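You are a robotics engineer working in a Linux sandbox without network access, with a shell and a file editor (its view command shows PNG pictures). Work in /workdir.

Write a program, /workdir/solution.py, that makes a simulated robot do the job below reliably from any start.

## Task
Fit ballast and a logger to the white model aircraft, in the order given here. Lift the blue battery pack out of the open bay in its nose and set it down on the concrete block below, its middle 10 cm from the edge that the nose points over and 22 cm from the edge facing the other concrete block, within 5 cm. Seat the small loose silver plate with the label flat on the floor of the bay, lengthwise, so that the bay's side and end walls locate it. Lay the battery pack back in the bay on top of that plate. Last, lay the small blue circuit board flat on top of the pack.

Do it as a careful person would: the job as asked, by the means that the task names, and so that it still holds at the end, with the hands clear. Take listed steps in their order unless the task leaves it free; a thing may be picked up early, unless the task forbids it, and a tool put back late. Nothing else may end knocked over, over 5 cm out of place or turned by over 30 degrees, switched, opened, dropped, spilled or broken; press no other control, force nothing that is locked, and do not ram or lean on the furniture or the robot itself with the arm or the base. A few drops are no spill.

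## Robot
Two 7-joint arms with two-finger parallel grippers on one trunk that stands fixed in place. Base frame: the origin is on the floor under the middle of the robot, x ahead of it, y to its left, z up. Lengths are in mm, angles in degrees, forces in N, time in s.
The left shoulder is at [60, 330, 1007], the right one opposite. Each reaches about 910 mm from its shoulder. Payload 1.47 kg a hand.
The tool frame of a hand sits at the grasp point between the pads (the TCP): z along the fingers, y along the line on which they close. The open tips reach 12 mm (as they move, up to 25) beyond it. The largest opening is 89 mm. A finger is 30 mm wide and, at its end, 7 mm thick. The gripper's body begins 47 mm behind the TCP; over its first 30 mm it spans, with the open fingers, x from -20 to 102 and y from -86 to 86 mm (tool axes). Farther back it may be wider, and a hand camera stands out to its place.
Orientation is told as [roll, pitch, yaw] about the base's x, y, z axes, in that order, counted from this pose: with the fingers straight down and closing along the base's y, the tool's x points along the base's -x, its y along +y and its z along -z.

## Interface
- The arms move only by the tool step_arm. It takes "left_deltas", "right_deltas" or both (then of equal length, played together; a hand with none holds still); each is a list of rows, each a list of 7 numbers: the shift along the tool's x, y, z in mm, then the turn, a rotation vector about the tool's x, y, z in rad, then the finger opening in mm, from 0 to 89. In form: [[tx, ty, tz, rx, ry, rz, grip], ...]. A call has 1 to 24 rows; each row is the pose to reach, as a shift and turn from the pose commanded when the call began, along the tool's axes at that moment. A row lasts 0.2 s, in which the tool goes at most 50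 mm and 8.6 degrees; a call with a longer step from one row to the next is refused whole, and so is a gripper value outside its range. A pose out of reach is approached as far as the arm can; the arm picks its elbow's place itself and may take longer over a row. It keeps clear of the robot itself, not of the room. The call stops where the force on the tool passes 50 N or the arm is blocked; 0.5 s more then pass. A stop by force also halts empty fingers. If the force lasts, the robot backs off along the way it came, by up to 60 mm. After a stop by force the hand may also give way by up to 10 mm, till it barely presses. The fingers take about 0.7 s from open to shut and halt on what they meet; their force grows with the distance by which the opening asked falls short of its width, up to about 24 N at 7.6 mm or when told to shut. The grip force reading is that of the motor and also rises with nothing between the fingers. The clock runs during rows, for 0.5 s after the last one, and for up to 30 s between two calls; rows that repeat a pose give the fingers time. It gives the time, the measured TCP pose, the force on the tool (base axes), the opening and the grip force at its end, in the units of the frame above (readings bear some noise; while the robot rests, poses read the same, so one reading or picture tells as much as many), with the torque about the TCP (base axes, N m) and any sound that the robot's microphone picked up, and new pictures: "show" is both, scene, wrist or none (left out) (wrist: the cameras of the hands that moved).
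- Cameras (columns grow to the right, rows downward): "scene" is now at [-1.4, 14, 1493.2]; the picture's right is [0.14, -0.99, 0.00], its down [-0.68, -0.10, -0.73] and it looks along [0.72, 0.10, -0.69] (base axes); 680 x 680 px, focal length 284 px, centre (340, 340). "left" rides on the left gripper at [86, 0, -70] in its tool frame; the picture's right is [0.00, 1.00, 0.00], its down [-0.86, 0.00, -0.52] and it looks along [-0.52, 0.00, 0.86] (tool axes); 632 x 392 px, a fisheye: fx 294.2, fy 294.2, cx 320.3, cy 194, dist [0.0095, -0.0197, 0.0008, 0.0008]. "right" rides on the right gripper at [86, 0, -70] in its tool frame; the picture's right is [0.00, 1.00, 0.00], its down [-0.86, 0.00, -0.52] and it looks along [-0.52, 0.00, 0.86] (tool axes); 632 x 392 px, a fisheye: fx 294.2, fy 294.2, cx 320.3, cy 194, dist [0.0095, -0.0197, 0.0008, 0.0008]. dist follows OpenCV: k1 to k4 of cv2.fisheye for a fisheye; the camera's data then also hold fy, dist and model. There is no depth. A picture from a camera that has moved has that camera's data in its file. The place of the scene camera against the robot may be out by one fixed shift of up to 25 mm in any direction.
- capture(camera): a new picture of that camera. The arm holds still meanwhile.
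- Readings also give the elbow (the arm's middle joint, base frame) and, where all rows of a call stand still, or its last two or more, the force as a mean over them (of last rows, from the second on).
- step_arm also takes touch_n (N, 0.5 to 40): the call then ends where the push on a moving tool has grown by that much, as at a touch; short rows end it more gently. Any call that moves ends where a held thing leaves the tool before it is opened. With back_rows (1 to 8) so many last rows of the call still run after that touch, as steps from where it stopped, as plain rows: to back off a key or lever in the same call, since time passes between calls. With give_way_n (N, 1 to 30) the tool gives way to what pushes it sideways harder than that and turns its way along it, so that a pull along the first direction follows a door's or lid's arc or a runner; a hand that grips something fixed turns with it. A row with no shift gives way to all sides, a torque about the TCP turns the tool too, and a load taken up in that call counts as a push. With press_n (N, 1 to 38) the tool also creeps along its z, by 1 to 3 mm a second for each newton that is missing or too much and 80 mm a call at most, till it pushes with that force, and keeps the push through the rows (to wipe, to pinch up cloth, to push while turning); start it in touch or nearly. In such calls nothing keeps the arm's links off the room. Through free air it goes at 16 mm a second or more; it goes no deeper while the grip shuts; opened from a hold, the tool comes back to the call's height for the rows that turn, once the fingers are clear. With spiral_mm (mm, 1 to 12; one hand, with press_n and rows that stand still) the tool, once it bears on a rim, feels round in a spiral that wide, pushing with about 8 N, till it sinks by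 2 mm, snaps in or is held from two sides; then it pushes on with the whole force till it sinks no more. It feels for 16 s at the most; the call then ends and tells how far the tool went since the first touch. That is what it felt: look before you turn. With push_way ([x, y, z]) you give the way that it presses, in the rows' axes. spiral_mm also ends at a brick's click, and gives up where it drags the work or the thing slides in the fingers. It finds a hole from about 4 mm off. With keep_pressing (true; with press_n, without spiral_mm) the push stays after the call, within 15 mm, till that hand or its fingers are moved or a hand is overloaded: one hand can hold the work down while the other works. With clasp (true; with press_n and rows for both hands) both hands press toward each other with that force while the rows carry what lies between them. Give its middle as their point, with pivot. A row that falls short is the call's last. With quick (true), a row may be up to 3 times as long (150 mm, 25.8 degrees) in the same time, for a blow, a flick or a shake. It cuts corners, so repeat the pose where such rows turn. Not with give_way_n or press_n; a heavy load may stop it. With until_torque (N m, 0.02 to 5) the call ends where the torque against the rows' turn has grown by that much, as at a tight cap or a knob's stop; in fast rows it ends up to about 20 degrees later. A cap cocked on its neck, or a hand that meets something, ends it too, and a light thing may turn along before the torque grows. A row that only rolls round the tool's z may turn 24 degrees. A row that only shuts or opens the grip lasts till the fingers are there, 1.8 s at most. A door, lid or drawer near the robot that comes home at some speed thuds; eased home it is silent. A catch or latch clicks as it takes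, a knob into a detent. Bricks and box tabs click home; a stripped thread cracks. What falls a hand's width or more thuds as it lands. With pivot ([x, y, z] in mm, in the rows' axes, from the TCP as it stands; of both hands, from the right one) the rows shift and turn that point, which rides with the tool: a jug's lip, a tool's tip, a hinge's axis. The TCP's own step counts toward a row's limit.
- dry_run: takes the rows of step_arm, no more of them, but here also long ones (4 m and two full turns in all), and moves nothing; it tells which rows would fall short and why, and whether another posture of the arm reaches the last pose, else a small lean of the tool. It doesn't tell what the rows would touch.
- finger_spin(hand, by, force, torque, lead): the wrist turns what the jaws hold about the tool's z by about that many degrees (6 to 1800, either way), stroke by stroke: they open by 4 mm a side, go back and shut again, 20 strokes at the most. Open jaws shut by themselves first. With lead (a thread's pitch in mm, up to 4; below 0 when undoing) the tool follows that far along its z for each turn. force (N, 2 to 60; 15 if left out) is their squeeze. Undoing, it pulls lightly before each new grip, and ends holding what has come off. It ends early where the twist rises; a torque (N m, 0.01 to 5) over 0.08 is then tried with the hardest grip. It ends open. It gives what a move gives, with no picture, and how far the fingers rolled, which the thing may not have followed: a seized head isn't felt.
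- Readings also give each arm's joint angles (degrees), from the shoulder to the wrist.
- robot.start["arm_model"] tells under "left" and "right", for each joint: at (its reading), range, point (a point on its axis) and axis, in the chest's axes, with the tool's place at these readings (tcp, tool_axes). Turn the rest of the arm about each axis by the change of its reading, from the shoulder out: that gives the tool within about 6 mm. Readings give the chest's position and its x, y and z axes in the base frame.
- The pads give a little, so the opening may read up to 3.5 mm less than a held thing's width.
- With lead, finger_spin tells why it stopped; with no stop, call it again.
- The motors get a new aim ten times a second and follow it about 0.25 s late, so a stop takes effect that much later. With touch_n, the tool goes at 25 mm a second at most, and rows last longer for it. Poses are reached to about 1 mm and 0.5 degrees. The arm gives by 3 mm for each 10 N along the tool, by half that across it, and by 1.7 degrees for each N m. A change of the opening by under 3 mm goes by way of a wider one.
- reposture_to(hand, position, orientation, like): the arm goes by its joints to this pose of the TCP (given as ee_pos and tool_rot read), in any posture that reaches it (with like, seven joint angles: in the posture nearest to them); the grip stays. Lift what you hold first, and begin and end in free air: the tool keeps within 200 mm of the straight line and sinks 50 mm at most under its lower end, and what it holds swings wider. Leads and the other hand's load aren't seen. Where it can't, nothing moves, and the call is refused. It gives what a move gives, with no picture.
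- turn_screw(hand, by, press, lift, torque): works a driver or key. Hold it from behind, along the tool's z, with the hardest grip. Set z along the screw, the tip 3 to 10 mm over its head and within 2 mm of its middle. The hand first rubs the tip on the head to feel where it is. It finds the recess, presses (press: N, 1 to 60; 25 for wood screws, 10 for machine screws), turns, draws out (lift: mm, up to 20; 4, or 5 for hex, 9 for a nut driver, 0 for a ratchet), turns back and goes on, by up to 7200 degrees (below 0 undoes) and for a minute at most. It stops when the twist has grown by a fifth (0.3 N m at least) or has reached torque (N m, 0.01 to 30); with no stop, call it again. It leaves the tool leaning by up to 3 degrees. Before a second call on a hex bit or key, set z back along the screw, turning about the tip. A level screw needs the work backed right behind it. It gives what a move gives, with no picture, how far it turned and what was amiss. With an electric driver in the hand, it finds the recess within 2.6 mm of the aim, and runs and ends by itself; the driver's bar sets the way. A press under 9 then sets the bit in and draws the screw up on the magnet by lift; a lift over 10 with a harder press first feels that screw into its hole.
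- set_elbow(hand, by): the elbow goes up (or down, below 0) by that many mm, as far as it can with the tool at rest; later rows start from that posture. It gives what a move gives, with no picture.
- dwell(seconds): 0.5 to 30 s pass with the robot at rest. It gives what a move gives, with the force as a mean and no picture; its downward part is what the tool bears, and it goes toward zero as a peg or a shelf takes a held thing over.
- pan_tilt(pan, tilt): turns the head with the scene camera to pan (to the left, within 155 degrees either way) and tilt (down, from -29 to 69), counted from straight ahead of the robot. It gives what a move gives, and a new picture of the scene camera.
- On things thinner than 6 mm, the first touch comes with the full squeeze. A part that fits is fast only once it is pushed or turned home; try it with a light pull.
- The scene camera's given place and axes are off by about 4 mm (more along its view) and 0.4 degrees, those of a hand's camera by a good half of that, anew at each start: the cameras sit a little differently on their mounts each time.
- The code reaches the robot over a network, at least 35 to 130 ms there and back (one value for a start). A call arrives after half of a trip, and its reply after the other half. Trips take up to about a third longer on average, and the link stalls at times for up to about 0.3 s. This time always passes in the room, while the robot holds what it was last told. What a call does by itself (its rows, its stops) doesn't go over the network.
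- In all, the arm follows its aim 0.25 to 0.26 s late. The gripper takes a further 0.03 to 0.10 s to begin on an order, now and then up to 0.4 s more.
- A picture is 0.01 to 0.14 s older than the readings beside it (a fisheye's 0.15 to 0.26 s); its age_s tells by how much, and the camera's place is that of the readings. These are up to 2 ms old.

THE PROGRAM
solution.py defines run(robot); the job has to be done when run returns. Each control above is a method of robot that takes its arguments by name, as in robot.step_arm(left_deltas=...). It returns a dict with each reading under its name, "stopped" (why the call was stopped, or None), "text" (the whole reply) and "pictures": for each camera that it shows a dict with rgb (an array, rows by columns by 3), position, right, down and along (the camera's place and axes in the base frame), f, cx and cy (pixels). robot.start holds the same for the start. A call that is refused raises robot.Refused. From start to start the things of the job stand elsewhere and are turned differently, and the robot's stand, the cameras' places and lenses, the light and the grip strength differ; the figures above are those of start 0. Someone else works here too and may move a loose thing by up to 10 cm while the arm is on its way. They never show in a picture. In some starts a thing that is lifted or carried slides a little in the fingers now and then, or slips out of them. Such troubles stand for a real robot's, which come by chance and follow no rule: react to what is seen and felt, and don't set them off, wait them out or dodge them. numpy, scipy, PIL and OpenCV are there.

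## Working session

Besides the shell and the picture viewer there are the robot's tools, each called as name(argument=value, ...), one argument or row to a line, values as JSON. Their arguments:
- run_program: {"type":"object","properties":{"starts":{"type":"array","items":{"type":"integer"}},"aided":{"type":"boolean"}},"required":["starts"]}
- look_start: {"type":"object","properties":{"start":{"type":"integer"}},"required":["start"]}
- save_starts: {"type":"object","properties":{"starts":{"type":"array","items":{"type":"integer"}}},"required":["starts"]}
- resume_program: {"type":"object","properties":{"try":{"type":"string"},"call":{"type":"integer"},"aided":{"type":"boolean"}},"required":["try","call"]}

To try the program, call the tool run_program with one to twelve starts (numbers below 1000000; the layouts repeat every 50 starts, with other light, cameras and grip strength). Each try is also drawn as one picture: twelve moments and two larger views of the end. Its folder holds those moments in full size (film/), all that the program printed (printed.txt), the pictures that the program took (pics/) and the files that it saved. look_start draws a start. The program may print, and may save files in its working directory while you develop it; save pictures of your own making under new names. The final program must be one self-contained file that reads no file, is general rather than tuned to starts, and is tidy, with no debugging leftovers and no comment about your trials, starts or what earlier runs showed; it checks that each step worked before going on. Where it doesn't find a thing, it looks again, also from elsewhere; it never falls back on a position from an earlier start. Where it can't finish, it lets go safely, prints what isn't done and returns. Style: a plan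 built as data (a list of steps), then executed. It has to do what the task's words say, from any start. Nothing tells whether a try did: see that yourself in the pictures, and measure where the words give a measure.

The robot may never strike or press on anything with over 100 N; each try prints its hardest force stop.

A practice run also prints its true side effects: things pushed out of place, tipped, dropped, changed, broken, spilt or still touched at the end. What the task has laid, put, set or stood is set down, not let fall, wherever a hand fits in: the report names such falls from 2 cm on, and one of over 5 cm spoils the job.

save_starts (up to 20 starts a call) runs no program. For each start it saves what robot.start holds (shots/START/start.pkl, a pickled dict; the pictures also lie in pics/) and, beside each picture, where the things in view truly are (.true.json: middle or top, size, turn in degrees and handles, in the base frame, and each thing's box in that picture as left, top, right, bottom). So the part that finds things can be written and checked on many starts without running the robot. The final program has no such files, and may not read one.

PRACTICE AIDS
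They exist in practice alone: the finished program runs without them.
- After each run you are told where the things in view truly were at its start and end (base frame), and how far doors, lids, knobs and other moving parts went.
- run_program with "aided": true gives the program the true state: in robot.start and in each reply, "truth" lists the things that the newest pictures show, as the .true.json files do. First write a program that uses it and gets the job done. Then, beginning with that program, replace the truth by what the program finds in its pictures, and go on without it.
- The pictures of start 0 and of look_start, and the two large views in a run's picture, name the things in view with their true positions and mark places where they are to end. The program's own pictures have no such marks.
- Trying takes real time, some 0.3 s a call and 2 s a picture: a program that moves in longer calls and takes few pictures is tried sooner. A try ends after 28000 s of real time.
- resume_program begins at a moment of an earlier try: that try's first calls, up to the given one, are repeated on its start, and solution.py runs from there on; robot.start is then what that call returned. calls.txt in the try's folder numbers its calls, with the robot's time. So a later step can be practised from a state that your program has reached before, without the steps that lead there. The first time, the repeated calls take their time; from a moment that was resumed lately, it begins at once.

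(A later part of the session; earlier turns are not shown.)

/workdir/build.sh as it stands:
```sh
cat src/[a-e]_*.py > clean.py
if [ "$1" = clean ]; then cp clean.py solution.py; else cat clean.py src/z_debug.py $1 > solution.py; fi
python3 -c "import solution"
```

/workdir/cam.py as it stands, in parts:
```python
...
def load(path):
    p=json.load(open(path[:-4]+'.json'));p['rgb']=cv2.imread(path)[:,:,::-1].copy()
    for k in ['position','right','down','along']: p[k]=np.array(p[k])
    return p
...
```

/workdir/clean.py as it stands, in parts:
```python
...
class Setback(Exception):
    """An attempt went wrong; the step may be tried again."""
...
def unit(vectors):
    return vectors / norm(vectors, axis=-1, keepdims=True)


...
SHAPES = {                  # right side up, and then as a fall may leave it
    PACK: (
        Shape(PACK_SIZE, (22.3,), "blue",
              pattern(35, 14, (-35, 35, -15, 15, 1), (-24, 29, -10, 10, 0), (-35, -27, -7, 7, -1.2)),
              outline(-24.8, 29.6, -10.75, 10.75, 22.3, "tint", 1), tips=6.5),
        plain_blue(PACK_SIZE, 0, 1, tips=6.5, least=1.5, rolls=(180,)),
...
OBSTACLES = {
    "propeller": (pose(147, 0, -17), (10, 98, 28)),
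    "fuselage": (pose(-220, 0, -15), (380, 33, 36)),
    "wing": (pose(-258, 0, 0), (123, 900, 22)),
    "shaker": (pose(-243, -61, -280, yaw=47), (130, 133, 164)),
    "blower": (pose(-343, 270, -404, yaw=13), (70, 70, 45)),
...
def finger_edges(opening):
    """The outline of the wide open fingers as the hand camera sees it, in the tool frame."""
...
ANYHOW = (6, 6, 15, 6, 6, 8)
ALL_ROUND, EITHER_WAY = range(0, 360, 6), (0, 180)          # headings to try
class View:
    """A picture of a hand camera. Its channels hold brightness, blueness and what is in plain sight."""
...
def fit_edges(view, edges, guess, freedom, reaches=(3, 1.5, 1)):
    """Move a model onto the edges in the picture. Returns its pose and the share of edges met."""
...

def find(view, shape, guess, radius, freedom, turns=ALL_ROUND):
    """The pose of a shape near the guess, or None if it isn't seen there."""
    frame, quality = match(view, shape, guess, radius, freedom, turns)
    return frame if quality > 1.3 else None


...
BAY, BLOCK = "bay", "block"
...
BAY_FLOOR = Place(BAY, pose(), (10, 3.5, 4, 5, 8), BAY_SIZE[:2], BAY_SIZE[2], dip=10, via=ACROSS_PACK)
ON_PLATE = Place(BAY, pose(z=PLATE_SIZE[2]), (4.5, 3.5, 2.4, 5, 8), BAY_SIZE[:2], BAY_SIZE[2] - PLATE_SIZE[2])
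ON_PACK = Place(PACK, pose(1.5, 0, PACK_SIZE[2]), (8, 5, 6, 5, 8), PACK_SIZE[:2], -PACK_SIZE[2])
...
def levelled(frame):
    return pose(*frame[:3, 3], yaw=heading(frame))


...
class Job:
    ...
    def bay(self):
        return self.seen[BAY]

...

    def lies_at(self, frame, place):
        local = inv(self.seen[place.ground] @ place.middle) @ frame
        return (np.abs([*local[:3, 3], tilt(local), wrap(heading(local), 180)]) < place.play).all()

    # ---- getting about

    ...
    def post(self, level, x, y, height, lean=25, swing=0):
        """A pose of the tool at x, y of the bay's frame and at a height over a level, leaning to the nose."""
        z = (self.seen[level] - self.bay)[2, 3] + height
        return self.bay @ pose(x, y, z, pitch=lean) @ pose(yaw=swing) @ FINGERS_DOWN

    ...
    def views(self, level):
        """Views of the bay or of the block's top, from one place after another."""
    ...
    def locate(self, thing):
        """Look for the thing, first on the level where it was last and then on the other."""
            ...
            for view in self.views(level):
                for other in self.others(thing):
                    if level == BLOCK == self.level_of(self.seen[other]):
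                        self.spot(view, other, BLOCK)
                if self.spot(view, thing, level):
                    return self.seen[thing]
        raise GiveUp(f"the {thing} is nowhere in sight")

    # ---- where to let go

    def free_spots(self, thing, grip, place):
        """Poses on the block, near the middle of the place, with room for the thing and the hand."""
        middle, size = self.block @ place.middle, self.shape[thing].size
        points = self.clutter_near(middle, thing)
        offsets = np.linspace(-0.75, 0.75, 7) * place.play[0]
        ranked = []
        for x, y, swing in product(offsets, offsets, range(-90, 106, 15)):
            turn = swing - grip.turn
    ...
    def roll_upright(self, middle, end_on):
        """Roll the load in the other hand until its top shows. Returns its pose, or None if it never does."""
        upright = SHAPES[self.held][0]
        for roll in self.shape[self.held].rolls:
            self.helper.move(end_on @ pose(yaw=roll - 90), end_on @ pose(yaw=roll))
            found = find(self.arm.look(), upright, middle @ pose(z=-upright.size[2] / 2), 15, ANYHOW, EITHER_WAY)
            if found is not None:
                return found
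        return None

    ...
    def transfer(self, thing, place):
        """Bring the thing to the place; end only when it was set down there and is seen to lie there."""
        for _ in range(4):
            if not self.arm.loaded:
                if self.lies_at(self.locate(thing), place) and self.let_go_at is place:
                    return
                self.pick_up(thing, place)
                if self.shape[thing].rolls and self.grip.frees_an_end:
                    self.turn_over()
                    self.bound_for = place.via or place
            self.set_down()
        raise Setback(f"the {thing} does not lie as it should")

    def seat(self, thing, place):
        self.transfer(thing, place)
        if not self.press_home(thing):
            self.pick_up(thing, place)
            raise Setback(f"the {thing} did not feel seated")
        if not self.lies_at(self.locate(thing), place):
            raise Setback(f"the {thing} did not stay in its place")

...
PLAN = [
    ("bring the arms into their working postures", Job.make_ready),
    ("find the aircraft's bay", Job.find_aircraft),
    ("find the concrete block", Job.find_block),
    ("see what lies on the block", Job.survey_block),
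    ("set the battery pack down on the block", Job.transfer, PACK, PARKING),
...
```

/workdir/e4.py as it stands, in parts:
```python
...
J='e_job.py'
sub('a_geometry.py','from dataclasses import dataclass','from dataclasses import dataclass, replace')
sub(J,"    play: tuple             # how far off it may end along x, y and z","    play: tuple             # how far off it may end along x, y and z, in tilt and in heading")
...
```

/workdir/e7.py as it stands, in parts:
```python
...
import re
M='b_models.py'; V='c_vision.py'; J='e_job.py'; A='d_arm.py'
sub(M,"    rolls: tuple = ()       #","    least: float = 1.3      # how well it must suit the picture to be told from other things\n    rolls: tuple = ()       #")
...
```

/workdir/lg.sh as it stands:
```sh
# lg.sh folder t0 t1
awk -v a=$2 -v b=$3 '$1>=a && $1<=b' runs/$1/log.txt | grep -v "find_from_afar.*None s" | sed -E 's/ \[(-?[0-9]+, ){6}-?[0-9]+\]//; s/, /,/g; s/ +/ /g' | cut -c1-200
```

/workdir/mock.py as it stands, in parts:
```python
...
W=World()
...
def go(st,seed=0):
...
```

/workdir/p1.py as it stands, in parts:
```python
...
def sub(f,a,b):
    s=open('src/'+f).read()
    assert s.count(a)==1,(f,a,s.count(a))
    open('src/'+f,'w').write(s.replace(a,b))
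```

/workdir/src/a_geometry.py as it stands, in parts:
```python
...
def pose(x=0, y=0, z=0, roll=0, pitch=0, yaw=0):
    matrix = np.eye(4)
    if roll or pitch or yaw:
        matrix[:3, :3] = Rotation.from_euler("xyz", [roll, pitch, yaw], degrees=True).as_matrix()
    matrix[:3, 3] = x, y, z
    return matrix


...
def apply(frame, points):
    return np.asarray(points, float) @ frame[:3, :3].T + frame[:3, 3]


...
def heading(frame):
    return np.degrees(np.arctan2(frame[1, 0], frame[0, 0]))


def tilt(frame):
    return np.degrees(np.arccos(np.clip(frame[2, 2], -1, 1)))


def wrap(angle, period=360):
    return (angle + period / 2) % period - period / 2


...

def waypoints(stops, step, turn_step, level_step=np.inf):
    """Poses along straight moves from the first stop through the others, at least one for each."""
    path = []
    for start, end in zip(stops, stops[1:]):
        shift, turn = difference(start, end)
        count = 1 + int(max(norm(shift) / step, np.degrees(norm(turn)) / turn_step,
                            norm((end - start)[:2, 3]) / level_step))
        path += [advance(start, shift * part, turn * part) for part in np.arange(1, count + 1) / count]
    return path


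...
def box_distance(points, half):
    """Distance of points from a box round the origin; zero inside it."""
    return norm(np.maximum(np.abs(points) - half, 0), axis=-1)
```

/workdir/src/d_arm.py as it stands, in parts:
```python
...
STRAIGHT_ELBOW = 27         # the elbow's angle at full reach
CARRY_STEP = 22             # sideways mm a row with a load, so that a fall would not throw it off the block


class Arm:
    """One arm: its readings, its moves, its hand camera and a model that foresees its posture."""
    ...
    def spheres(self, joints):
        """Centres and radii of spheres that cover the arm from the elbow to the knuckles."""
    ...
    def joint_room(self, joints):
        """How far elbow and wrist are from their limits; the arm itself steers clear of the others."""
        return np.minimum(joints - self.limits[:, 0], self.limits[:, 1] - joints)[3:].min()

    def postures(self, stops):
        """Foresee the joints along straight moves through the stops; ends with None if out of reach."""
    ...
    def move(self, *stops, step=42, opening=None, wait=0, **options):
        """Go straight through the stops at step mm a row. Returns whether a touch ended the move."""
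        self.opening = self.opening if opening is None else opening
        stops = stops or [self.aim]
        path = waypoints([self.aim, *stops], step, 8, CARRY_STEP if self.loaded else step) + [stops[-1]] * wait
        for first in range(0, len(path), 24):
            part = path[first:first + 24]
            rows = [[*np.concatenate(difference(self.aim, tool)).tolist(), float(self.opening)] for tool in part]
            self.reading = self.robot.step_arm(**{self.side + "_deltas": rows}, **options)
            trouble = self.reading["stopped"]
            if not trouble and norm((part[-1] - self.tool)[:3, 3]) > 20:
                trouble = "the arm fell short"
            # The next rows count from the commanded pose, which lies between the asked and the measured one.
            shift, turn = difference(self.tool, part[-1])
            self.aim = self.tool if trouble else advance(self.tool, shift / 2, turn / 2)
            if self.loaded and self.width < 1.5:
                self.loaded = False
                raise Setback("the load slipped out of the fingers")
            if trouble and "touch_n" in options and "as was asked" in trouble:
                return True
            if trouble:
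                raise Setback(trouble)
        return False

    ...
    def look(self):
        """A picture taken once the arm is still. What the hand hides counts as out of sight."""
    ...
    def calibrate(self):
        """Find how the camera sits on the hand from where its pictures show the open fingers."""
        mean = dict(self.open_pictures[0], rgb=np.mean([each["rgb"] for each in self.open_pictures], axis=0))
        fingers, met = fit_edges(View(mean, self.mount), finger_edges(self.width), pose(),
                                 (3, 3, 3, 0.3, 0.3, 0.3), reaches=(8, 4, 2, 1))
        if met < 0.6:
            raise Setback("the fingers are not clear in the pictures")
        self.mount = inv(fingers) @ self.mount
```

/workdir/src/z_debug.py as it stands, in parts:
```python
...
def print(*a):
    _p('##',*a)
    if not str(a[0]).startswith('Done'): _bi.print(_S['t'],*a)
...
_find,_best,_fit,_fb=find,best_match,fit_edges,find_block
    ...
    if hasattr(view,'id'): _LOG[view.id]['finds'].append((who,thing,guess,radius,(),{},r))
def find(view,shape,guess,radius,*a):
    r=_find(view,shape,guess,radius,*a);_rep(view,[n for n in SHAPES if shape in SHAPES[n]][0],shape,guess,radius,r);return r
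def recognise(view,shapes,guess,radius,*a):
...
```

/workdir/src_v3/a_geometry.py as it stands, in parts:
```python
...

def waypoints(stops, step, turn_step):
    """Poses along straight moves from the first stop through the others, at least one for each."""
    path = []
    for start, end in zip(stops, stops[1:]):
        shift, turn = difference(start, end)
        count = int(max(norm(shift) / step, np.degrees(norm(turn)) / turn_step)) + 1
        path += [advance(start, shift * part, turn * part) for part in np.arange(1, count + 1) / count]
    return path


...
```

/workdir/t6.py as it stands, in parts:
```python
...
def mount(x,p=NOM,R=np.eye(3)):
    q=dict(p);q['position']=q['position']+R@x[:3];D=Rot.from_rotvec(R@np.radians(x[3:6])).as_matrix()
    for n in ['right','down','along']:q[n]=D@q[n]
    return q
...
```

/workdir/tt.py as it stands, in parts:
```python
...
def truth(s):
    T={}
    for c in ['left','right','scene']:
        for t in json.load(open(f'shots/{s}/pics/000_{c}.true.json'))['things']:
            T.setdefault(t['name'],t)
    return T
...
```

View /workdir/v/out.png

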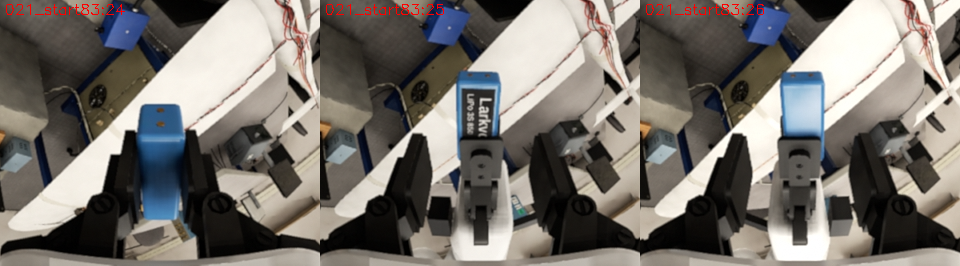

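```bash
cd /workdir && cat > e1.py <<'EOF'
from p1 import sub
sub('a_geometry.py','''def waypoints(stops, step, turn_step, level_step=np.inf):''','''def waypoints(stops, step, turn_step):''')
sub('a_geometry.py','''        count = 1 + int(max(norm(shift) / step, np.degrees(norm(turn)) / turn_step,
                            norm((end - start)[:2, 3]) / level_step))
''','''        count = int(max(norm(shift) / step, np.degrees(norm(turn)) / turn_step)) + 1
''')
sub('d_arm.py',''', 8, CARRY_STEP if self.loaded else step)''',''', 8)''')
sub('d_arm.py','''CARRY_STEP = 22             # sideways mm a row with a load, so that a fall would not throw it off the block
''','')
sub('c_vision.py','''def find(view, shape, guess, radius, freedom, turns=ALL_ROUND):''','''def find(view, shape, guess, radius, freedom, turns=ALL_ROUND, least=1.3):''')
sub('c_vision.py','''quality > 1.3 else''','''quality > least else''')
sub('e_job.py','''        upright = SHAPES[self.held][0]
        for roll''','''        upright = SHAPES[self.held][0]
        expected = middle @ pose(z=-upright.size[2] / 2)
        for roll''')
sub('e_job.py','''            found = find(self.arm.look(), upright, middle @ pose(z=-upright.size[2] / 2), 15, ANYHOW, EITHER_WAY)
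''','''            # A finger may hide half of the top.
            found = find(self.arm.look(), upright, expected, 15, ANYHOW, EITHER_WAY, least=1)
''')
sub('e_job.py','''                if self.lies_at(self.locate(thing), place) and self.let_go_at is place:''','''                if self.lies_at(thing, place) and self.let_go_at is place:''')
sub('e_job.py','''        if not self.lies_at(self.locate(thing), place):''','''        if not self.lies_at(thing, place):''')
sub('e_job.py','''    def lies_at(self, frame, place):
        local = inv(self.seen[place.ground] @ place.middle) @ frame
        return (np.abs([*local[:3, 3], tilt(local), wrap(heading(local), 180)]) < place.play).all()

''','')
sub('e_job.py','''    # ---- where to let go
''','''    def lies_at(self, thing, place):
        """Look whether the thing lies at the place, flat and right side up."""
        frame = self.locate(thing)
        local = inv(self.seen[place.ground] @ place.middle) @ frame
        errors = np.abs([*local[:3, 3], tilt(local), wrap(heading(local), 180)])
        return (errors < place.play).all() and not self.shape[thing].rolls

    # ---- where to let go
''')
sub('z_debug.py','''def find(view,shape,guess,radius,*a):
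    r=_find(view,shape,guess,radius,*a);''','''def find(view,shape,guess,radius,*a,**k):
    r=_find(view,shape,guess,radius,*a,**k);''')
EOF
python3 e1.py && sh build.sh && cat > sh2.py <<'EOF'
import sys,mock,tt,numpy as np,clean as C,io,contextlib
from clean import *
from mock import W
from builtins import print
stands={}
for st in range(40): stands.setdefault(tuple(tt.truth(st)['aircraft battery bay']['top'][:2]),[]).append(st)
jobs=[]
for k in sorted(stands):
    P=C.PLAN[:]; C.PLAN[:]=P[:4]
    with contextlib.redirect_stdout(io.StringIO()): mock.go(stands[k][0])
    C.PLAN[:]=P; jobs.append(W.job)
for x,y,lean,sw in[(-30,160,25,0),(-45,145,30,0),(-55,140,35,0),(-55,140,25,-30),(-60,130,25,-50),(-60,120,20,-60),(-60,120,30,-60),(-45,120,25,-45),(-60,145,35,0),(-65,150,40,0)]:
    worst={}
    for j in jobs:
        st=[j.post(BLOCK,x,y,65,lean,sw),j.post(BAY,x,y,65,lean,sw)]
        for q in j.arm.postures(st):
            if q is None: worst['reach']=0;break
            c,r=j.arm.spheres(q)
            for n,(f,h) in OBSTACLES.items(): worst[n]=min(worst.get(n,999),int((box_distance(apply(inv(j.bay@f),c),h)-r).min()))
            worst['j']=min(worst.get('j',999),int(j.arm.joint_room(q)))
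    print(x,y,lean,sw,np.round((inv(j.block)@st[0])[:2,3]),worst)
EOF
python3 sh2.py
```

```text
-30 160 25 0 [-139. -111.] {'propeller': 13, 'fuselage': 48, 'wing': 26, 'shaker': 114, 'blower': 184, 'j': 47}
-45 145 30 0 [-150. -129.] {'propeller': 4, 'fuselage': 33, 'wing': 22, 'shaker': 100, 'blower': 187, 'j': 40}
-55 140 35 0 [-159. -136.] {'propeller': 2, 'fuselage': 28, 'wing': 23, 'shaker': 97, 'blower': 191, 'j': 33}
-55 140 25 -30 [-159. -136.] {'propeller': -7, 'fuselage': 35, 'wing': 13, 'shaker': 88, 'blower': 164, 'j': 40}
-60 130 25 -50 [-162. -147.] {'propeller': -16, 'fuselage': 37, 'wing': 27, 'shaker': 77, 'blower': 171, 'j': 38}
-60 120 20 -60 [-160. -156.] {'propeller': -16, 'fuselage': 35, 'wing': 28, 'shaker': 67, 'blower': 172, 'j': 27}
-60 120 30 -60 [-160. -156.] {'propeller': -22, 'fuselage': 35, 'wing': 42, 'shaker': 77, 'blower': 188, 'j': 33}
-45 120 25 -45 [-145. -153.] {'propeller': -22, 'fuselage': 24, 'wing': 37, 'shaker': 79, 'blower': 182, 'j': 41}
-60 145 35 0 [-165. -132.] {'propeller': 5, 'fuselage': 33, 'wing': 18, 'shaker': 97, 'blower': 185, 'j': 34}
-65 150 40 0 [-171. -128.] {'propeller': 14, 'fuselage': 38, 'wing': 24, 'shaker': 105, 'blower': 190, 'j': 26}
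```

run_program(
  starts=[107,109,112,115,116,122,124,127,130,132,136,139],
)

```text
start 107: the program ran to its end; ended at 211 s after 109 calls; force stops 0; side effects: none; picture: runs/022_start107/film.png
truly, at the start (base frame, mm): battery pack middle [593.0, 74.0, 1005.0], turned -124.0 degrees; concrete block top top [537.0, -14.0, 550.0], turned -135.0 degrees; shim middle [427.0, -45.0, 552.0], turned -39.0 degrees; aircraft battery bay top [593.0, 74.0, 994.0], turned -124.0 degrees; circuit board middle [547.0, -72.0, 554.0], turned 47.0 degrees; aircraft propeller middle [474.0, 163.0, 976.0], turned to -0.0 degrees (shut 0.0, open 360.0); right wing middle [563.0, -395.0, 979.0], turned to 0.0 degrees (shut -5.0, open 5.0)
truly, at the end (base frame, mm): battery pack middle [591.0, 74.0, 1009.0], turned -124.0 degrees; concrete block top top [537.0, -14.0, 550.0], turned -135.0 degrees; aircraft battery bay top [593.0, 74.0, 994.0], turned -124.0 degrees; circuit board middle [589.0, 74.0, 1025.0], turned -34.0 degrees; aircraft propeller middle [474.0, 163.0, 976.0], turned to -0.0 degrees (shut 0.0, open 360.0); right wing middle [563.0, -395.0, 979.0], turned to 0.0 degrees (shut -5.0, open 5.0)
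truly, parts that move: aircraft propeller turns from 0 (shut) to 360 (open) degrees: -0 at the start, -0 to -0 on the way, -0 at the end; right wing turns from -5 (shut) to 5 (open) degrees: 0 at the start, 0 to 0 on the way, 0 at the end; model aircraft slides from -6 (shut) to 6 (open) mm: -0 at the start, -0.2 to -0 on the way, -0.1 at the end; blue cooling blower speed dial turns from 0 (shut) to 100 (open) degrees: 0 at the start, 0 to 0 on the way, 0 at the end

start 109: the program ran to its end; ended at 265 s after 141 calls; force stops 0; side effects: none; picture: runs/022_start109/film.png
truly, at the start (base frame, mm): battery pack middle [628.0, 109.0, 1005.0], turned -124.0 degrees; concrete block top top [573.0, 21.0, 550.0], turned -135.0 degrees; shim middle [473.0, -27.0, 552.0], turned -58.0 degrees; aircraft battery bay top [628.0, 109.0, 994.0], turned -124.0 degrees; circuit board middle [520.0, 25.0, 554.0], turned 40.0 degrees; aircraft propeller middle [509.0, 198.0, 976.0], turned to -0.0 degrees (shut 0.0, open 360.0)
truly, at the end (base frame, mm): battery pack middle [628.0, 108.0, 1009.0], turned -124.0 degrees; concrete block top top [573.0, 21.0, 550.0], turned -135.0 degrees; aircraft battery bay top [628.0, 109.0, 994.0], turned -124.0 degrees; circuit board middle [630.0, 108.0, 1025.0], turned -34.0 degrees; aircraft propeller middle [509.0, 198.0, 976.0], turned to -0.0 degrees (shut 0.0, open 360.0); right wing middle [599.0, -360.0, 979.0], turned to 0.0 degrees (shut -5.0, open 5.0); right aileron middle [490.0, -657.0, 966.0], turned to -0.1 degrees (shut -20.0, open 20.0)
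truly, parts that move: aircraft propeller turns from 0 (shut) to 360 (open) degrees: -0 at the start, -0 to -0 on the way, -0 at the end; right wing turns from -5 (shut) to 5 (open) degrees: 0 at the start, 0 to 0 on the way, 0 at the end; right aileron turns from -20 (shut) to 20 (open) degrees: -0 at the start, -0.1 to -0 on the way, -0.1 at the end; model aircraft slides from -6 (shut) to 6 (open) mm: -0 at the start, -0.2 to -0 on the way, -0.1 at the end; blue cooling blower speed dial turns from 0 (shut) to 100 (open) degrees: 0 at the start, 0 to 0 on the way, 0 at the end
42.9 Setback: the load slipped out of the fingers
93.5 Setback: the load slipped out of the fingers
167.1 Setback: the load slipped out of the fingers
231.8 Setback: the load slipped out of the fingers

start 112: the program ran to its end; ended at 253 s after 136 calls; force stops 0; side effects: none; picture: runs/022_start112/film.png
truly, at the start (base frame, mm): battery pack middle [699.0, 109.0, 1005.0], turned -124.0 degrees; concrete block top top [643.0, 21.0, 550.0], turned -135.0 degrees; shim middle [577.0, -15.0, 552.0], turned -28.0 degrees; aircraft battery bay top [699.0, 109.0, 994.0], turned -124.0 degrees; circuit board middle [653.0, -42.0, 554.0], turned 93.0 degrees; aircraft propeller middle [580.0, 198.0, 976.0], turned to -0.0 degrees (shut 0.0, open 360.0)
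truly, at the end (base frame, mm): battery pack middle [700.0, 109.0, 1009.0], turned -124.0 degrees; concrete block top top [643.0, 21.0, 550.0], turned -135.0 degrees; aircraft battery bay top [699.0, 109.0, 994.0], turned -124.0 degrees; circuit board middle [696.0, 110.0, 1025.0], turned 145.0 degrees; aircraft propeller middle [580.0, 198.0, 976.0], turned to -0.0 degrees (shut 0.0, open 360.0); right wing middle [669.0, -360.0, 979.0], turned to 0.0 degrees (shut -5.0, open 5.0)
truly, parts that move: aircraft propeller turns from 0 (shut) to 360 (open) degrees: -0 at the start, -0 to -0 on the way, -0 at the end; model aircraft slides from -6 (shut) to 6 (open) mm: -0 at the start, -0.2 to -0 on the way, -0.1 at the end; right wing turns from -5 (shut) to 5 (open) degrees: 0 at the start, 0 to 0 on the way, 0 at the end; blue cooling blower speed dial turns from 0 (shut) to 100 (open) degrees: 0 at the start, 0 to 0 on the way, 0 at the end

start 115: the program ran to its end; ended at 206 s after 110 calls; force stops 0; side effects: none; picture: runs/022_start115/film.png
truly, at the start (base frame, mm): battery pack middle [628.0, 39.0, 1005.0], turned -124.0 degrees; concrete block top top [573.0, -49.0, 550.0], turned -135.0 degrees; shim middle [590.0, 63.0, 552.0], turned 51.0 degrees; aircraft battery bay top [628.0, 39.0, 994.0], turned -124.0 degrees; circuit board middle [594.0, -100.0, 554.0], turned -143.0 degrees; aircraft propeller middle [509.0, 127.0, 976.0], turned to -0.0 degrees (shut 0.0, open 360.0)
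truly, at the end (base frame, mm): battery pack middle [629.0, 36.0, 1009.0], turned -124.0 degrees; concrete block top top [573.0, -49.0, 550.0], turned -135.0 degrees; aircraft battery bay top [628.0, 39.0, 994.0], turned -124.0 degrees; circuit board middle [625.0, 37.0, 1025.0], turned 146.0 degrees; aircraft propeller middle [509.0, 127.0, 976.0], turned to -0.0 degrees (shut 0.0, open 360.0); right wing middle [599.0, -431.0, 979.0], turned to 0.0 degrees (shut -5.0, open 5.0)
truly, parts that move: aircraft propeller turns from 0 (shut) to 360 (open) degrees: -0 at the start, -0 to -0 on the way, -0 at the end; right wing turns from -5 (shut) to 5 (open) degrees: 0 at the start, 0 to 0 on the way, 0 at the end; model aircraft slides from -6 (shut) to 6 (open) mm: -0 at the start, -0.2 to -0 on the way, -0.1 at the end; blue cooling blower speed dial turns from 0 (shut) to 100 (open) degrees: 0 at the start, 0 to 0 on the way, 0 at the end

start 116: the program ran to its end; ended at 202 s after 111 calls; force stops 0; side effects: none; picture: runs/022_start116/film.png
truly, at the start (base frame, mm): battery pack middle [557.0, 109.0, 1005.0], turned -124.0 degrees; concrete block top top [502.0, 21.0, 550.0], turned -135.0 degrees; shim middle [416.0, -38.0, 552.0], turned 127.0 degrees; aircraft battery bay top [557.0, 109.0, 994.0], turned -124.0 degrees; circuit board middle [479.0, -67.0, 554.0], turned -137.0 degrees; aircraft propeller middle [438.0, 198.0, 976.0], turned to -0.0 degrees (shut 0.0, open 360.0); right wing middle [528.0, -360.0, 979.0], turned to 0.0 degrees (shut -5.0, open 5.0)
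truly, at the end (base frame, mm): battery pack middle [556.0, 110.0, 1009.0], turned -124.0 degrees; concrete block top top [502.0, 21.0, 550.0], turned -135.0 degrees; aircraft battery bay top [557.0, 109.0, 994.0], turned -124.0 degrees; circuit board middle [556.0, 110.0, 1025.0], turned 146.0 degrees; aircraft propeller middle [438.0, 198.0, 976.0], turned to -0.0 degrees (shut 0.0, open 360.0); right wing middle [528.0, -360.0, 979.0], turned to 0.0 degrees (shut -5.0, open 5.0); right aileron middle [419.0, -657.0, 966.0], turned to -0.1 degrees (shut -20.0, open 20.0)
truly, parts that move: aircraft propeller turns from 0 (shut) to 360 (open) degrees: -0 at the start, -0 to -0 on the way, -0 at the end; right wing turns from -5 (shut) to 5 (open) degrees: 0 at the start, 0 to 0 on the way, 0 at the end; right aileron turns from -20 (shut) to 20 (open) degrees: -0 at the start, -0.1 to -0 on the way, -0.1 at the end; model aircraft slides from -6 (shut) to 6 (open) mm: -0 at the start, -0.2 to -0 on the way, -0.1 at the end; blue cooling blower speed dial turns from 0 (shut) to 100 (open) degrees: 0 at the start, 0 to 0 on the way, 0 at the end

start 122: the program ran to its end; ended at 211 s after 114 calls; force stops 0; side effects: none; picture: runs/022_start122/film.png
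truly, at the start (base frame, mm): battery pack middle [628.0, 109.0, 1005.0], turned -124.0 degrees; concrete block top top [573.0, 21.0, 550.0], turned -135.0 degrees; shim middle [508.0, -41.0, 552.0], turned 137.0 degrees; aircraft battery bay top [628.0, 109.0, 994.0], turned -124.0 degrees; circuit board middle [532.0, -8.0, 554.0], turned -55.0 degrees; aircraft propeller middle [509.0, 198.0, 976.0], turned to -0.0 degrees (shut 0.0, open 360.0)
truly, at the end (base frame, mm): battery pack middle [626.0, 110.0, 1009.0], turned -124.0 degrees; concrete block top top [573.0, 21.0, 550.0], turned -135.0 degrees; aircraft battery bay top [628.0, 109.0, 994.0], turned -124.0 degrees; circuit board middle [626.0, 109.0, 1025.0], turned -34.0 degrees; aircraft propeller middle [509.0, 198.0, 976.0], turned to -0.0 degrees (shut 0.0, open 360.0); right wing middle [599.0, -360.0, 979.0], turned to 0.0 degrees (shut -5.0, open 5.0); right aileron middle [490.0, -657.0, 966.0], turned to -0.1 degrees (shut -20.0, open 20.0)
truly, parts that move: aircraft propeller turns from 0 (shut) to 360 (open) degrees: -0 at the start, -0 to -0 on the way, -0 at the end; right wing turns from -5 (shut) to 5 (open) degrees: 0 at the start, 0 to 0 on the way, 0 at the end; right aileron turns from -20 (shut) to 20 (open) degrees: -0 at the start, -0.1 to -0 on the way, -0.1 at the end; model aircraft slides from -6 (shut) to 6 (open) mm: -0 at the start, -0.2 to -0 on the way, -0.1 at the end; blue cooling blower speed dial turns from 0 (shut) to 100 (open) degrees: 0 at the start, 0 to 0 on the way, 0 at the end
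10.1 Setback: the fingers are not clear in the pictures

start 124: the program ran to its end; ended at 205 s after 112 calls; force stops 0; side effects: none; picture: runs/022_start124/film.png
truly, at the start (base frame, mm): battery pack middle [557.0, 109.0, 1005.0], turned -124.0 degrees; concrete block top top [502.0, 21.0, 550.0], turned -135.0 degrees; shim middle [439.0, -11.0, 552.0], turned -61.0 degrees; aircraft battery bay top [557.0, 109.0, 994.0], turned -124.0 degrees; circuit board middle [492.0, -85.0, 554.0], turned 102.0 degrees; aircraft propeller middle [438.0, 198.0, 976.0], turned to -0.0 degrees (shut 0.0, open 360.0); right wing middle [528.0, -360.0, 979.0], turned to 0.0 degrees (shut -5.0, open 5.0)
truly, at the end (base frame, mm): battery pack middle [556.0, 111.0, 1009.0], turned -124.0 degrees; concrete block top top [502.0, 21.0, 550.0], turned -135.0 degrees; aircraft battery bay top [557.0, 109.0, 994.0], turned -124.0 degrees; circuit board middle [554.0, 111.0, 1025.0], turned 145.0 degrees; aircraft propeller middle [438.0, 198.0, 976.0], turned to -0.0 degrees (shut 0.0, open 360.0); right wing middle [528.0, -360.0, 979.0], turned to 0.0 degrees (shut -5.0, open 5.0); right aileron middle [419.0, -657.0, 966.0], turned to -0.1 degrees (shut -20.0, open 20.0)
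truly, parts that move: aircraft propeller turns from 0 (shut) to 360 (open) degrees: -0 at the start, -0 to -0 on the way, -0 at the end; right wing turns from -5 (shut) to 5 (open) degrees: 0 at the start, 0 to 0 on the way, 0 at the end; right aileron turns from -20 (shut) to 20 (open) degrees: -0 at the start, -0.1 to -0 on the way, -0.1 at the end; model aircraft slides from -6 (shut) to 6 (open) mm: -0 at the start, -0.3 to -0 on the way, -0.1 at the end; blue cooling blower speed dial turns from 0 (shut) to 100 (open) degrees: 0 at the start, 0 to 0 on the way, 0 at the end

start 127: the program ran to its end; ended at 212 s after 111 calls; force stops 0; side effects: none; picture: runs/022_start127/film.png
truly, at the start (base frame, mm): battery pack middle [593.0, 145.0, 1005.0], turned -124.0 degrees; concrete block top top [537.0, 57.0, 550.0], turned -135.0 degrees; shim middle [465.0, 56.0, 552.0], turned 112.0 degrees; aircraft battery bay top [593.0, 145.0, 994.0], turned -124.0 degrees; circuit board middle [566.0, 11.0, 554.0], turned 127.0 degrees; aircraft propeller middle [474.0, 234.0, 976.0], turned to -0.0 degrees (shut 0.0, open 360.0); right wing middle [563.0, -325.0, 979.0], turned to 0.0 degrees (shut -5.0, open 5.0)
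truly, at the end (base frame, mm): battery pack middle [590.0, 146.0, 1009.0], turned -124.0 degrees; concrete block top top [537.0, 57.0, 550.0], turned -135.0 degrees; aircraft battery bay top [593.0, 145.0, 994.0], turned -124.0 degrees; circuit board middle [588.0, 146.0, 1025.0], turned 146.0 degrees; aircraft propeller middle [474.0, 234.0, 976.0], turned to -0.0 degrees (shut 0.0, open 360.0); right aileron middle [455.0, -622.0, 966.0], turned to -0.1 degrees (shut -20.0, open 20.0); right wing middle [563.0, -325.0, 979.0], turned to 0.0 degrees (shut -5.0, open 5.0)
truly, parts that move: aircraft propeller turns from 0 (shut) to 360 (open) degrees: -0 at the start, -0 to -0 on the way, -0 at the end; right wing turns from -5 (shut) to 5 (open) degrees: 0 at the start, 0 to 0 on the way, 0 at the end; right aileron turns from -20 (shut) to 20 (open) degrees: -0 at the start, -0.1 to -0 on the way, -0.1 at the end; model aircraft slides from -6 (shut) to 6 (open) mm: -0 at the start, -0.2 to -0 on the way, -0.1 at the end; blue cooling blower speed dial turns from 0 (shut) to 100 (open) degrees: 0 at the start, 0 to 0 on the way, 0 at the end

start 130: the program ran to its end; ended at 218 s after 112 calls; force stops 0; side effects: none; picture: runs/022_start130/film.png
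truly, at the start (base frame, mm): battery pack middle [593.0, 74.0, 1005.0], turned -124.0 degrees; concrete block top top [537.0, -14.0, 550.0], turned -135.0 degrees; shim middle [465.0, -45.0, 552.0], turned 142.0 degrees; aircraft battery bay top [593.0, 74.0, 994.0], turned -124.0 degrees; circuit board middle [539.0, -98.0, 554.0], turned -55.0 degrees; aircraft propeller middle [474.0, 163.0, 976.0], turned to -0.0 degrees (shut 0.0, open 360.0); right wing middle [563.0, -396.0, 979.0], turned to 0.0 degrees (shut -5.0, open 5.0)
truly, at the end (base frame, mm): battery pack middle [591.0, 73.0, 1009.0], turned -124.0 degrees; concrete block top top [537.0, -14.0, 550.0], turned -135.0 degrees; aircraft battery bay top [593.0, 74.0, 994.0], turned -124.0 degrees; circuit board middle [589.0, 74.0, 1025.0], turned -34.0 degrees; aircraft propeller middle [474.0, 163.0, 976.0], turned to -0.0 degrees (shut 0.0, open 360.0); right wing middle [563.0, -396.0, 979.0], turned to 0.0 degrees (shut -5.0, open 5.0)
truly, parts that move: aircraft propeller turns from 0 (shut) to 360 (open) degrees: -0 at the start, -0 to -0 on the way, -0 at the end; right wing turns from -5 (shut) to 5 (open) degrees: 0 at the start, 0 to 0 on the way, 0 at the end; model aircraft slides from -6 (shut) to 6 (open) mm: -0 at the start, -0.2 to -0 on the way, -0.1 at the end; blue cooling blower speed dial turns from 0 (shut) to 100 (open) degrees: 0 at the start, 0 to 0 on the way, 0 at the end

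start 132: the program ran to its end; ended at 233 s after 121 calls; force stops 0; side effects: none; picture: runs/022_start132/film.png
truly, at the start (base frame, mm): battery pack middle [628.0, 180.0, 1005.0], turned -124.0 degrees; concrete block top top [573.0, 92.0, 550.0], turned -135.0 degrees; shim middle [534.0, 4.0, 552.0], turned 170.0 degrees; aircraft battery bay top [628.0, 180.0, 994.0], turned -124.0 degrees; circuit board middle [518.0, 101.0, 554.0], turned 133.0 degrees; aircraft propeller middle [509.0, 269.0, 976.0], turned to -0.0 degrees (shut 0.0, open 360.0)
truly, at the end (base frame, mm): battery pack middle [628.0, 181.0, 1009.0], turned -124.0 degrees; concrete block top top [573.0, 92.0, 550.0], turned -135.0 degrees; aircraft battery bay top [628.0, 180.0, 994.0], turned -124.0 degrees; circuit board middle [627.0, 184.0, 1025.0], turned 145.0 degrees; aircraft propeller middle [509.0, 269.0, 976.0], turned to -0.0 degrees (shut 0.0, open 360.0); right aileron middle [490.0, -586.0, 966.0], turned to -0.1 degrees (shut -20.0, open 20.0); right wing middle [599.0, -289.0, 979.0], turned to 0.0 degrees (shut -5.0, open 5.0)
truly, parts that move: aircraft propeller turns from 0 (shut) to 360 (open) degrees: -0 at the start, -0 to -0 on the way, -0 at the end; right aileron turns from -20 (shut) to 20 (open) degrees: -0 at the start, -0.1 to -0 on the way, -0.1 at the end; model aircraft slides from -6 (shut) to 6 (open) mm: -0 at the start, -0.2 to -0 on the way, -0.1 at the end; right wing turns from -5 (shut) to 5 (open) degrees: 0 at the start, 0 to 0 on the way, 0 at the end; blue cooling blower speed dial turns from 0 (shut) to 100 (open) degrees: 0 at the start, 0 to 0 on the way, 0 at the end
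76.8 Setback: the fingers missed

start 136: the program ran to its end; ended at 217 s after 110 calls; force stops 0; side effects: none; picture: runs/022_start136/film.png
truly, at the start (base frame, mm): battery pack middle [628.0, 109.0, 1005.0], turned -124.0 degrees; concrete block top top [573.0, 21.0, 550.0], turned -135.0 degrees; shim middle [494.0, 31.0, 552.0], turned 26.0 degrees; aircraft battery bay top [628.0, 109.0, 994.0], turned -124.0 degrees; circuit board middle [550.0, -99.0, 554.0], turned -41.0 degrees; aircraft propeller middle [509.0, 198.0, 976.0], turned to -0.0 degrees (shut 0.0, open 360.0)
truly, at the end (base frame, mm): battery pack middle [628.0, 110.0, 1009.0], turned -124.0 degrees; concrete block top top [573.0, 21.0, 550.0], turned -135.0 degrees; aircraft battery bay top [628.0, 109.0, 994.0], turned -124.0 degrees; circuit board middle [626.0, 111.0, 1025.0], turned -35.0 degrees; aircraft propeller middle [509.0, 198.0, 976.0], turned to -0.0 degrees (shut 0.0, open 360.0); right wing middle [599.0, -360.0, 979.0], turned to 0.0 degrees (shut -5.0, open 5.0); right aileron middle [490.0, -657.0, 966.0], turned to -0.1 degrees (shut -20.0, open 20.0)
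truly, parts that move: aircraft propeller turns from 0 (shut) to 360 (open) degrees: -0 at the start, -0 to -0 on the way, -0 at the end; right wing turns from -5 (shut) to 5 (open) degrees: 0 at the start, 0 to 0 on the way, 0 at the end; right aileron turns from -20 (shut) to 20 (open) degrees: -0 at the start, -0.1 to -0 on the way, -0.1 at the end; model aircraft slides from -6 (shut) to 6 (open) mm: -0 at the start, -0.2 to -0 on the way, -0.1 at the end; blue cooling blower speed dial turns from 0 (shut) to 100 (open) degrees: 0 at the start, 0 to 0 on the way, 0 at the end

start 139: the program ran to its end; ended at 212 s after 110 calls; force stops 0; side effects: none; picture: runs/022_start139/film.png
truly, at the start (base frame, mm): battery pack middle [663.0, 145.0, 1005.0], turned -124.0 degrees; concrete block top top [608.0, 57.0, 550.0], turned -135.0 degrees; shim middle [542.0, 28.0, 552.0], turned 77.0 degrees; aircraft battery bay top [663.0, 145.0, 994.0], turned -124.0 degrees; circuit board middle [608.0, -18.0, 554.0], turned 42.0 degrees; aircraft propeller middle [544.0, 234.0, 976.0], turned to -0.0 degrees (shut 0.0, open 360.0)
truly, at the end (base frame, mm): battery pack middle [663.0, 147.0, 1009.0], turned -124.0 degrees; concrete block top top [608.0, 57.0, 550.0], turned -135.0 degrees; shim middle [663.0, 143.0, 996.0], turned 145.0 degrees; aircraft battery bay top [663.0, 145.0, 994.0], turned -124.0 degrees; circuit board middle [660.0, 147.0, 1025.0], turned -34.0 degrees; aircraft propeller middle [544.0, 234.0, 976.0], turned to -0.0 degrees (shut 0.0, open 360.0); right wing middle [634.0, -325.0, 979.0], turned to 0.0 degrees (shut -5.0, open 5.0); right aileron middle [525.0, -622.0, 966.0], turned to -0.1 degrees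 (shut -20.0, open 20.0)
truly, parts that move: aircraft propeller turns from 0 (shut) to 360 (open) degrees: -0 at the start, -0 to -0 on the way, -0 at the end; right aileron turns from -20 (shut) to 20 (open) degrees: -0 at the start, -0.1 to -0 on the way, -0.1 at the end; model aircraft slides from -6 (shut) to 6 (open) mm: -0 at the start, -0.2 to -0 on the way, -0.1 at the end; right wing turns from -5 (shut) to 5 (open) degrees: 0 at the start, 0 to 0 on the way, 0 at the end; blue cooling blower speed dial turns from 0 (shut) to 100 (open) degrees: 0 at the start, 0 to 0 on the way, 0 at the end
```

```bash
cd /workdir && cat > marg.py <<'EOF'
import glob,re,sys,collections,numpy as np
D=collections.defaultdict(list)
for f in sorted(sum((glob.glob(f'runs/{p}_start*/log.txt') for p in sys.argv[1:]),[])):
    n=f.split('/')[1].split('start')[1]; L=open(f).read()
    for m in re.finditer(r'calib \[.*?\] ([\d.]+)',L): D['calib'].append((float(m[1]),n))
    for m in re.finditer(r' block \[.*?\] ([\d.]+)',L): D['block'].append((float(m[1]),n))
    for m in re.finditer(r'find (\w+?)\d* v \d+ ([a-z ]+?)(#\d)? (\[.*?\]|None) s ([-\d.]+) m ([\d.]+|None)',L):
        if m[4]=='None':
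            if m[1]=='check_hold': D['NONE hold '+m[2]].append((float(m[5]),n))
            continue
        z=eval(m[4])[2]
        if not m[3]: D[f"{m[1]} {m[2]} {'bay' if z>900 else 'block'}"].append((round(float(m[5])+float(m[6]),2),n))
    for m in re.finditer(r'feel (\w+) (\[.*?\]) err ([-\d.]+)',L): D[f"feel {m[1]} {int(eval(m[2])[2]//100)}"].append((float(m[3]),n))
for k in sorted(D):
    v=sorted(D[k]); print(k,len(v),' '.join(f'{a}@{b}' for a,b in v[:4]),'| med',v[len(v)//2][0],*(['|',*[f'{a}@{b}' for a,b in v[-3:]]] if 'feel' in k else []))
EOF
python3 marg.py 017 020 021 022; sh lg.sh 022_start112 100 260 | grep -E "Grip|##|feel set|feel press|find.* \[[0-9.]+,[0-9.]+,(9|10)[0-9][0-9]" | cut -c1-120; grep calib runs/022_start122/log.txt
```

```text
NONE hold battery pack 1 0.35@83 | med 0.35
NONE hold circuit board 2 0.49@76 0.51@112 | med 0.51
NONE hold plate 6 0.56@100 0.59@101 0.62@102 0.66@124 | med 0.66
block 48 0.82@67 0.92@79 0.93@60 0.95@58 | med 0.99
calib 49 0.28@122 0.97@115 0.97@132 0.97@59 | med 0.99
check_hold battery pack bay 46 1.57@38 1.61@124 1.64@109 1.64@68 | med 1.83
check_hold battery pack block 47 1.67@100 1.67@109 1.68@68 1.69@101 | med 1.82
check_hold circuit board bay 44 1.36@65 1.41@127 1.45@75 1.49@62 | med 1.7
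check_hold plate bay 42 1.33@58 1.64@71 1.64@76 1.65@109 | med 1.73
check_hold plate block 45 1.67@68 1.75@60 1.78@65 1.79@35 | med 1.86
feel pick_up 10 50 -2.3@39 -2.3@67 -2.0@116 -2.0@55 | med -0.6 | 0.5@112 0.5@37 0.5@77
feel pick_up 5 109 -3.0@76 -1.6@55 -1.5@116 -1.5@39 | med -0.2 | 0.6@124 1.0@39 1.8@62
feel press_home 10 46 -2.1@39 -1.6@116 -1.2@100 -1.1@139 | med 0.1 | 1.2@71 1.3@115 1.7@112
feel set_down 10 146 -2.2@100 -2.2@132 -2.2@53 -2.1@136 | med 0.2 | 6.2@112 8.2@80 8.8@71
feel set_down 5 93 -3.4@112 -2.5@124 -2.3@132 -2.3@67 | med 2.3 | 4.9@79 5.3@127 6.3@76
feel set_down 6 1 -3.5@39 | med -3.5 | -3.5@39
find_from_afar battery pack bay 49 1.63@112 1.68@139 1.68@63 1.68@68 | med 1.77
find_from_afar circuit board block 96 1.68@122 1.73@71 1.74@78 1.75@61 | med 1.81
hover battery pack bay 51 1.74@112 1.79@112 1.83@55 1.84@100 | med 1.86
hover battery pack block 53 1.71@112 1.79@39 1.8@107 1.8@124 | med 1.83
hover circuit board block 51 1.37@130 1.71@65 1.75@124 1.75@63 | med 1.85
hover plate bay 1 1.5@58 | med 1.5
hover plate block 117 1.58@124 1.62@68 1.66@79 1.72@106 | med 1.9
locate battery pack bay 193 1.65@112 1.69@112 1.69@112 1.79@122 | med 1.89
locate battery pack block 235 1.34@115 1.35@107 1.35@37 1.35@38 | med 1.82
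locate circuit board bay 45 1.4@64 1.44@69 1.46@106 1.46@75 | med 1.61
locate circuit board block 297 1.44@55 1.78@78 1.79@100 1.8@78 | med 1.87
locate plate bay 93 1.51@38 1.57@122 1.59@79 1.63@102 | med 1.82
locate plate block 152 1.73@38 1.73@63 1.73@73 1.74@115 | med 1.85
roll_upright battery pack bay 2 1.87@83 1.89@78 | med 1.89
roll_upright circuit board bay 1 1.5@76 | med 1.5
roll_upright plate bay 1 1.79@68 | med 1.79
survey_block plate block 45 1.72@38 1.75@71 1.76@54 1.76@83 | med 1.83
 105.3 Grip(turn=270,lean=0,shift=0,width=60,gap=7,tips=-8.0,over=2) ['BAY_FLOOR']
 125.3 find check_hold v 15 plate [705.5,103.4,1043.8,-0.7,-10.0,-34.6] s 0.8 m 0.93
 129.5 feel set_down [703.0,107.5,1020.0,169.9,-0.6,56.0] err 1.6 xy [-0.4,1.6]
 136.3 find locate15 v 16 plate [707.4,106.7,998.5,0.0,-0.1,-34.4] s 0.93 m 0.89
 142.0 feel press_home [701.9,107.5,1023.6,180.0,-12.0,-34.4] err 1.7 xy [-0.5,0.6]
 146.6 find locate15 v 17 plate [702.3,109.3,994.6,-0.0,-0.0,-34.3] s 0.94 m 0.86
 146.6 ## Done: seat the plate on the floor of the bay
 151.9 Grip(turn=0,lean=10,shift=0,width=30,gap=7,tips=6.5,over=2) ['ON_PLATE']
 173.4 find check_hold v 20 battery pack [699.8,108.1,1035.8,0.1,0.6,145.0] s 0.79 m 1.0
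 176.5 feel set_down [698.0,110.2,1028.8,179.9,-9.7,-34.0] err 5.9 xy [0.5,-0.1]
 179.6 feel set_down [697.2,108.9,1028.8,179.9,-9.7,-34.0] err 2.2 xy [0.2,0.8]
 184.6 find locate15 v 21 battery pack [701.1,108.6,1008.5,-5.5,-1.1,146.0] s 0.88 m 0.97
 184.6 Grip(turn=0,lean=10,shift=0,width=30,gap=3,tips=6.5,over=2) ['ON_PLATE']
 187.0 find hover15 v 22 battery pack [700.3,107.4,1008.9,1.4,-0.7,146.1] s 0.84 m 0.95
 196.9 find check_hold v 23 battery pack [702.5,107.0,1036.5,-0.2,0.2,145.8] s 0.82 m 1.0
 199.8 feel set_down [697.7,110.5,1028.9,179.9,-9.8,-34.2] err 4.8 xy [-0.3,0.5]
 202.6 feel set_down [696.8,109.2,1028.9,179.9,-9.8,-34.2] err 5.9 xy [0.1,-0.8]
 205.2 feel set_down [698.5,111.7,1028.9,179.9,-9.8,-34.2] err 6.0 xy [0.6,0.2]
 207.9 feel set_down [699.7,109.1,1028.9,179.9,-9.8,-34.2] err 6.2 xy [-0.6,-0.1]
 211.0 feel set_down [695.6,111.9,1028.9,179.9,-9.8,-34.2] err 1.8 xy [0.1,0.0]
 215.5 find locate15 v 24 battery pack [698.5,109.2,1009.2,4.4,-1.9,145.6] s 0.88 m 1.0
 215.5 ## Done: lay the battery pack on the plate
 221.9 Grip(turn=180,lean=10,shift=-7,width=40,gap=7,tips=0.0,over=2) ['ON_PACK']
 246.3 feel set_down [698.9,107.9,1046.5,180.0,-10.0,-34.4] err 1.0 xy [0.1,0.3]
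 250.7 find locate15 v 28 circuit board [696.7,109.1,1025.5,-0.1,-0.0,-35.2] s 0.73 m 0.94
 250.7 ## Done: lay the circuit board on the pack
 252.9 ## Done: get the hand clear
  10.1 calib [5.7, -0.3, 1.6, -0.1, -0.0, 0.1] 0.28
  16.1 calib [-0.7, -3.4, -4.8, 0.2, 0.3, 0.1] 0.99
```

```bash
cd /workdir && grep -E "find .*circuit" runs/022_start130/log.txt | tail -5 | cut -c1-120; grep -E "find locate.* battery" runs/022_start115/log.txt | sed -n 4,9p | cut -c1-140; grep -h "check_hold.*plate None" runs/02[0-2]*/log.txt -H | cut -c6-100; cat > e1.py <<'EOF'
from p1 import sub
sub('d_arm.py','''        fingers, met = fit_edges(View(mean, self.mount), finger_edges(self.width), pose(),
                                 (3, 3, 3, 0.3, 0.3, 0.3), reaches=(8, 4, 2, 1))
        if met < 0.6:
            raise Setback("the fingers are not clear in the pictures")
        self.mount = inv(fingers) @ self.mount
''','''        view, edges = View(mean, self.mount), finger_edges(self.width)
        for shift in sorted(product((0, -4, 4), repeat=3), key=norm):
            fingers, met = fit_edges(view, edges, pose(*shift), (3, 3, 3, 0.3, 0.3, 0.3), reaches=(8, 4, 2, 1))
            if met > 0.75:
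                self.mount = inv(fingers) @ self.mount
                return
        raise Setback("the fingers are not clear in the pictures")
''')
sub('e_job.py','''        local = inv(self.seen[place.ground] @ place.middle) @ frame
        errors''','''        local = inv(levelled(self.seen[place.ground]) @ place.middle) @ frame
        errors''')
sub('e_job.py','(4.5, 3.5, 2.4, 5, 8)','(4.5, 3.5, 2.4, 7.5, 8)')
EOF
python3 e1.py; sh build.sh; cat > m_.py <<'EOF'
import pickle,glob
from clean import *
rng=np.random.default_rng(0)
for r in ('022_start122','022_start112','022_start130','021_start78'):
  V=pickle.load(open(f'runs/{r}/views.pkl','rb'))
  ps=[dict(v['picture'],rgb=cv2.imdecode(v['picture']['rgb'],1)) for v in V[:2]]
  good=inv(V[8]['tool'])@V[8]['camera']; out=[]
  for k in range(8):
    a=Arm.__new__(Arm); a.open_pictures=ps; a.side='left'; a.reading={'left_grip_width':V[1]['width']}
    a.mount=inv(V[0]['tool'])@V[0]['camera'] if k==0 else pose(*unit(rng.normal(size=3))*9)@good
    try: a.calibrate(); out.append(round(float(norm((a.mount@inv(good))[:3,3])),1))
    except Setback: out.append(None)
  print(r,out)
EOF
python3 m_.py
```

```text
 187.1 find hover15 v 22 circuit board None s 0.02 m None [0.02, 0.02]
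 187.1 find hover230 v 22 circuit board [489.2, -39.0, 551.9, 0.5, 3.4, 125.4] s 0.6 m 0.77
 191.7 find hover15 v 23 circuit board [489.5, -38.8, 553.2, -0.6, -0.1, 124.8] s 0.81 m 1.0
 207.4 find check_hold v 24 circuit board [590.8, 74.0, 1040.4, -0.0, -0.5, 145.9] s 0.8 m 0.98
 215.9 find locate15 v 25 circuit board [589.0, 74.0, 1024.2, -0.0, -0.1, 146.0] s 0.74 m 0.87
  60.6 find locate15 v 8 battery pack [617.5, -4.4, 554.6, 3.8, -0.8, 131.3] s 0.81 m 1.0
  64.0 find locate15 v 9 battery pack [617.4, -4.1, 554.6, 3.7, -0.8, 131.3] s 0.82 m 1.0
  90.2 find locate15 v 12 battery pack [617.8, -4.1, 554.3, 3.8, -1.2, 131.4] s 0.69 m 0.65
 141.1 find locate15 v 18 battery pack [617.5, -4.4, 555.0, 3.7, -0.6, 131.2] s 0.81 m 1.0
 170.4 find locate15 v 21 battery pack [628.7, 36.8, 1008.1, -0.7, -0.7, 145.8] s 0.89 m 1.0
020_start67/log.txt: 115.4 find check_hold v 14 plate None s 0.67 m 0.59 [1.26]
021_start100/log.txt: 109.7 find check_hold v 13 plate None s 0.56 m 0.71 [1.27]
021_start101/log.txt: 121.1 find check_hold v 14 plate None s 0.59 m 0.67 [1.26]
021_start102/log.txt: 148.6 find check_hold v 18 plate None s 0.62 m 0.56 [1.18]
021_start83/log.txt: 127.5 find check_hold v 15 plate None s 0.67 m 0.52 [1.19]
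022_start124/log.txt: 112.3 find check_hold v 14 plate None s 0.66 m 0.48 [1.14]
022_start122 [0.1, 0.1, 0.1, 0.1, 0.1, 0.1, 0.1, 0.1]
022_start112 [0.3, 0.3, 0.3, 0.2, 0.3, 0.3, 0.2, 0.2]
022_start130 [None, None, None, None, None, None, None, None]
021_start78 [None, None, None, None, None, None, None, None]
```

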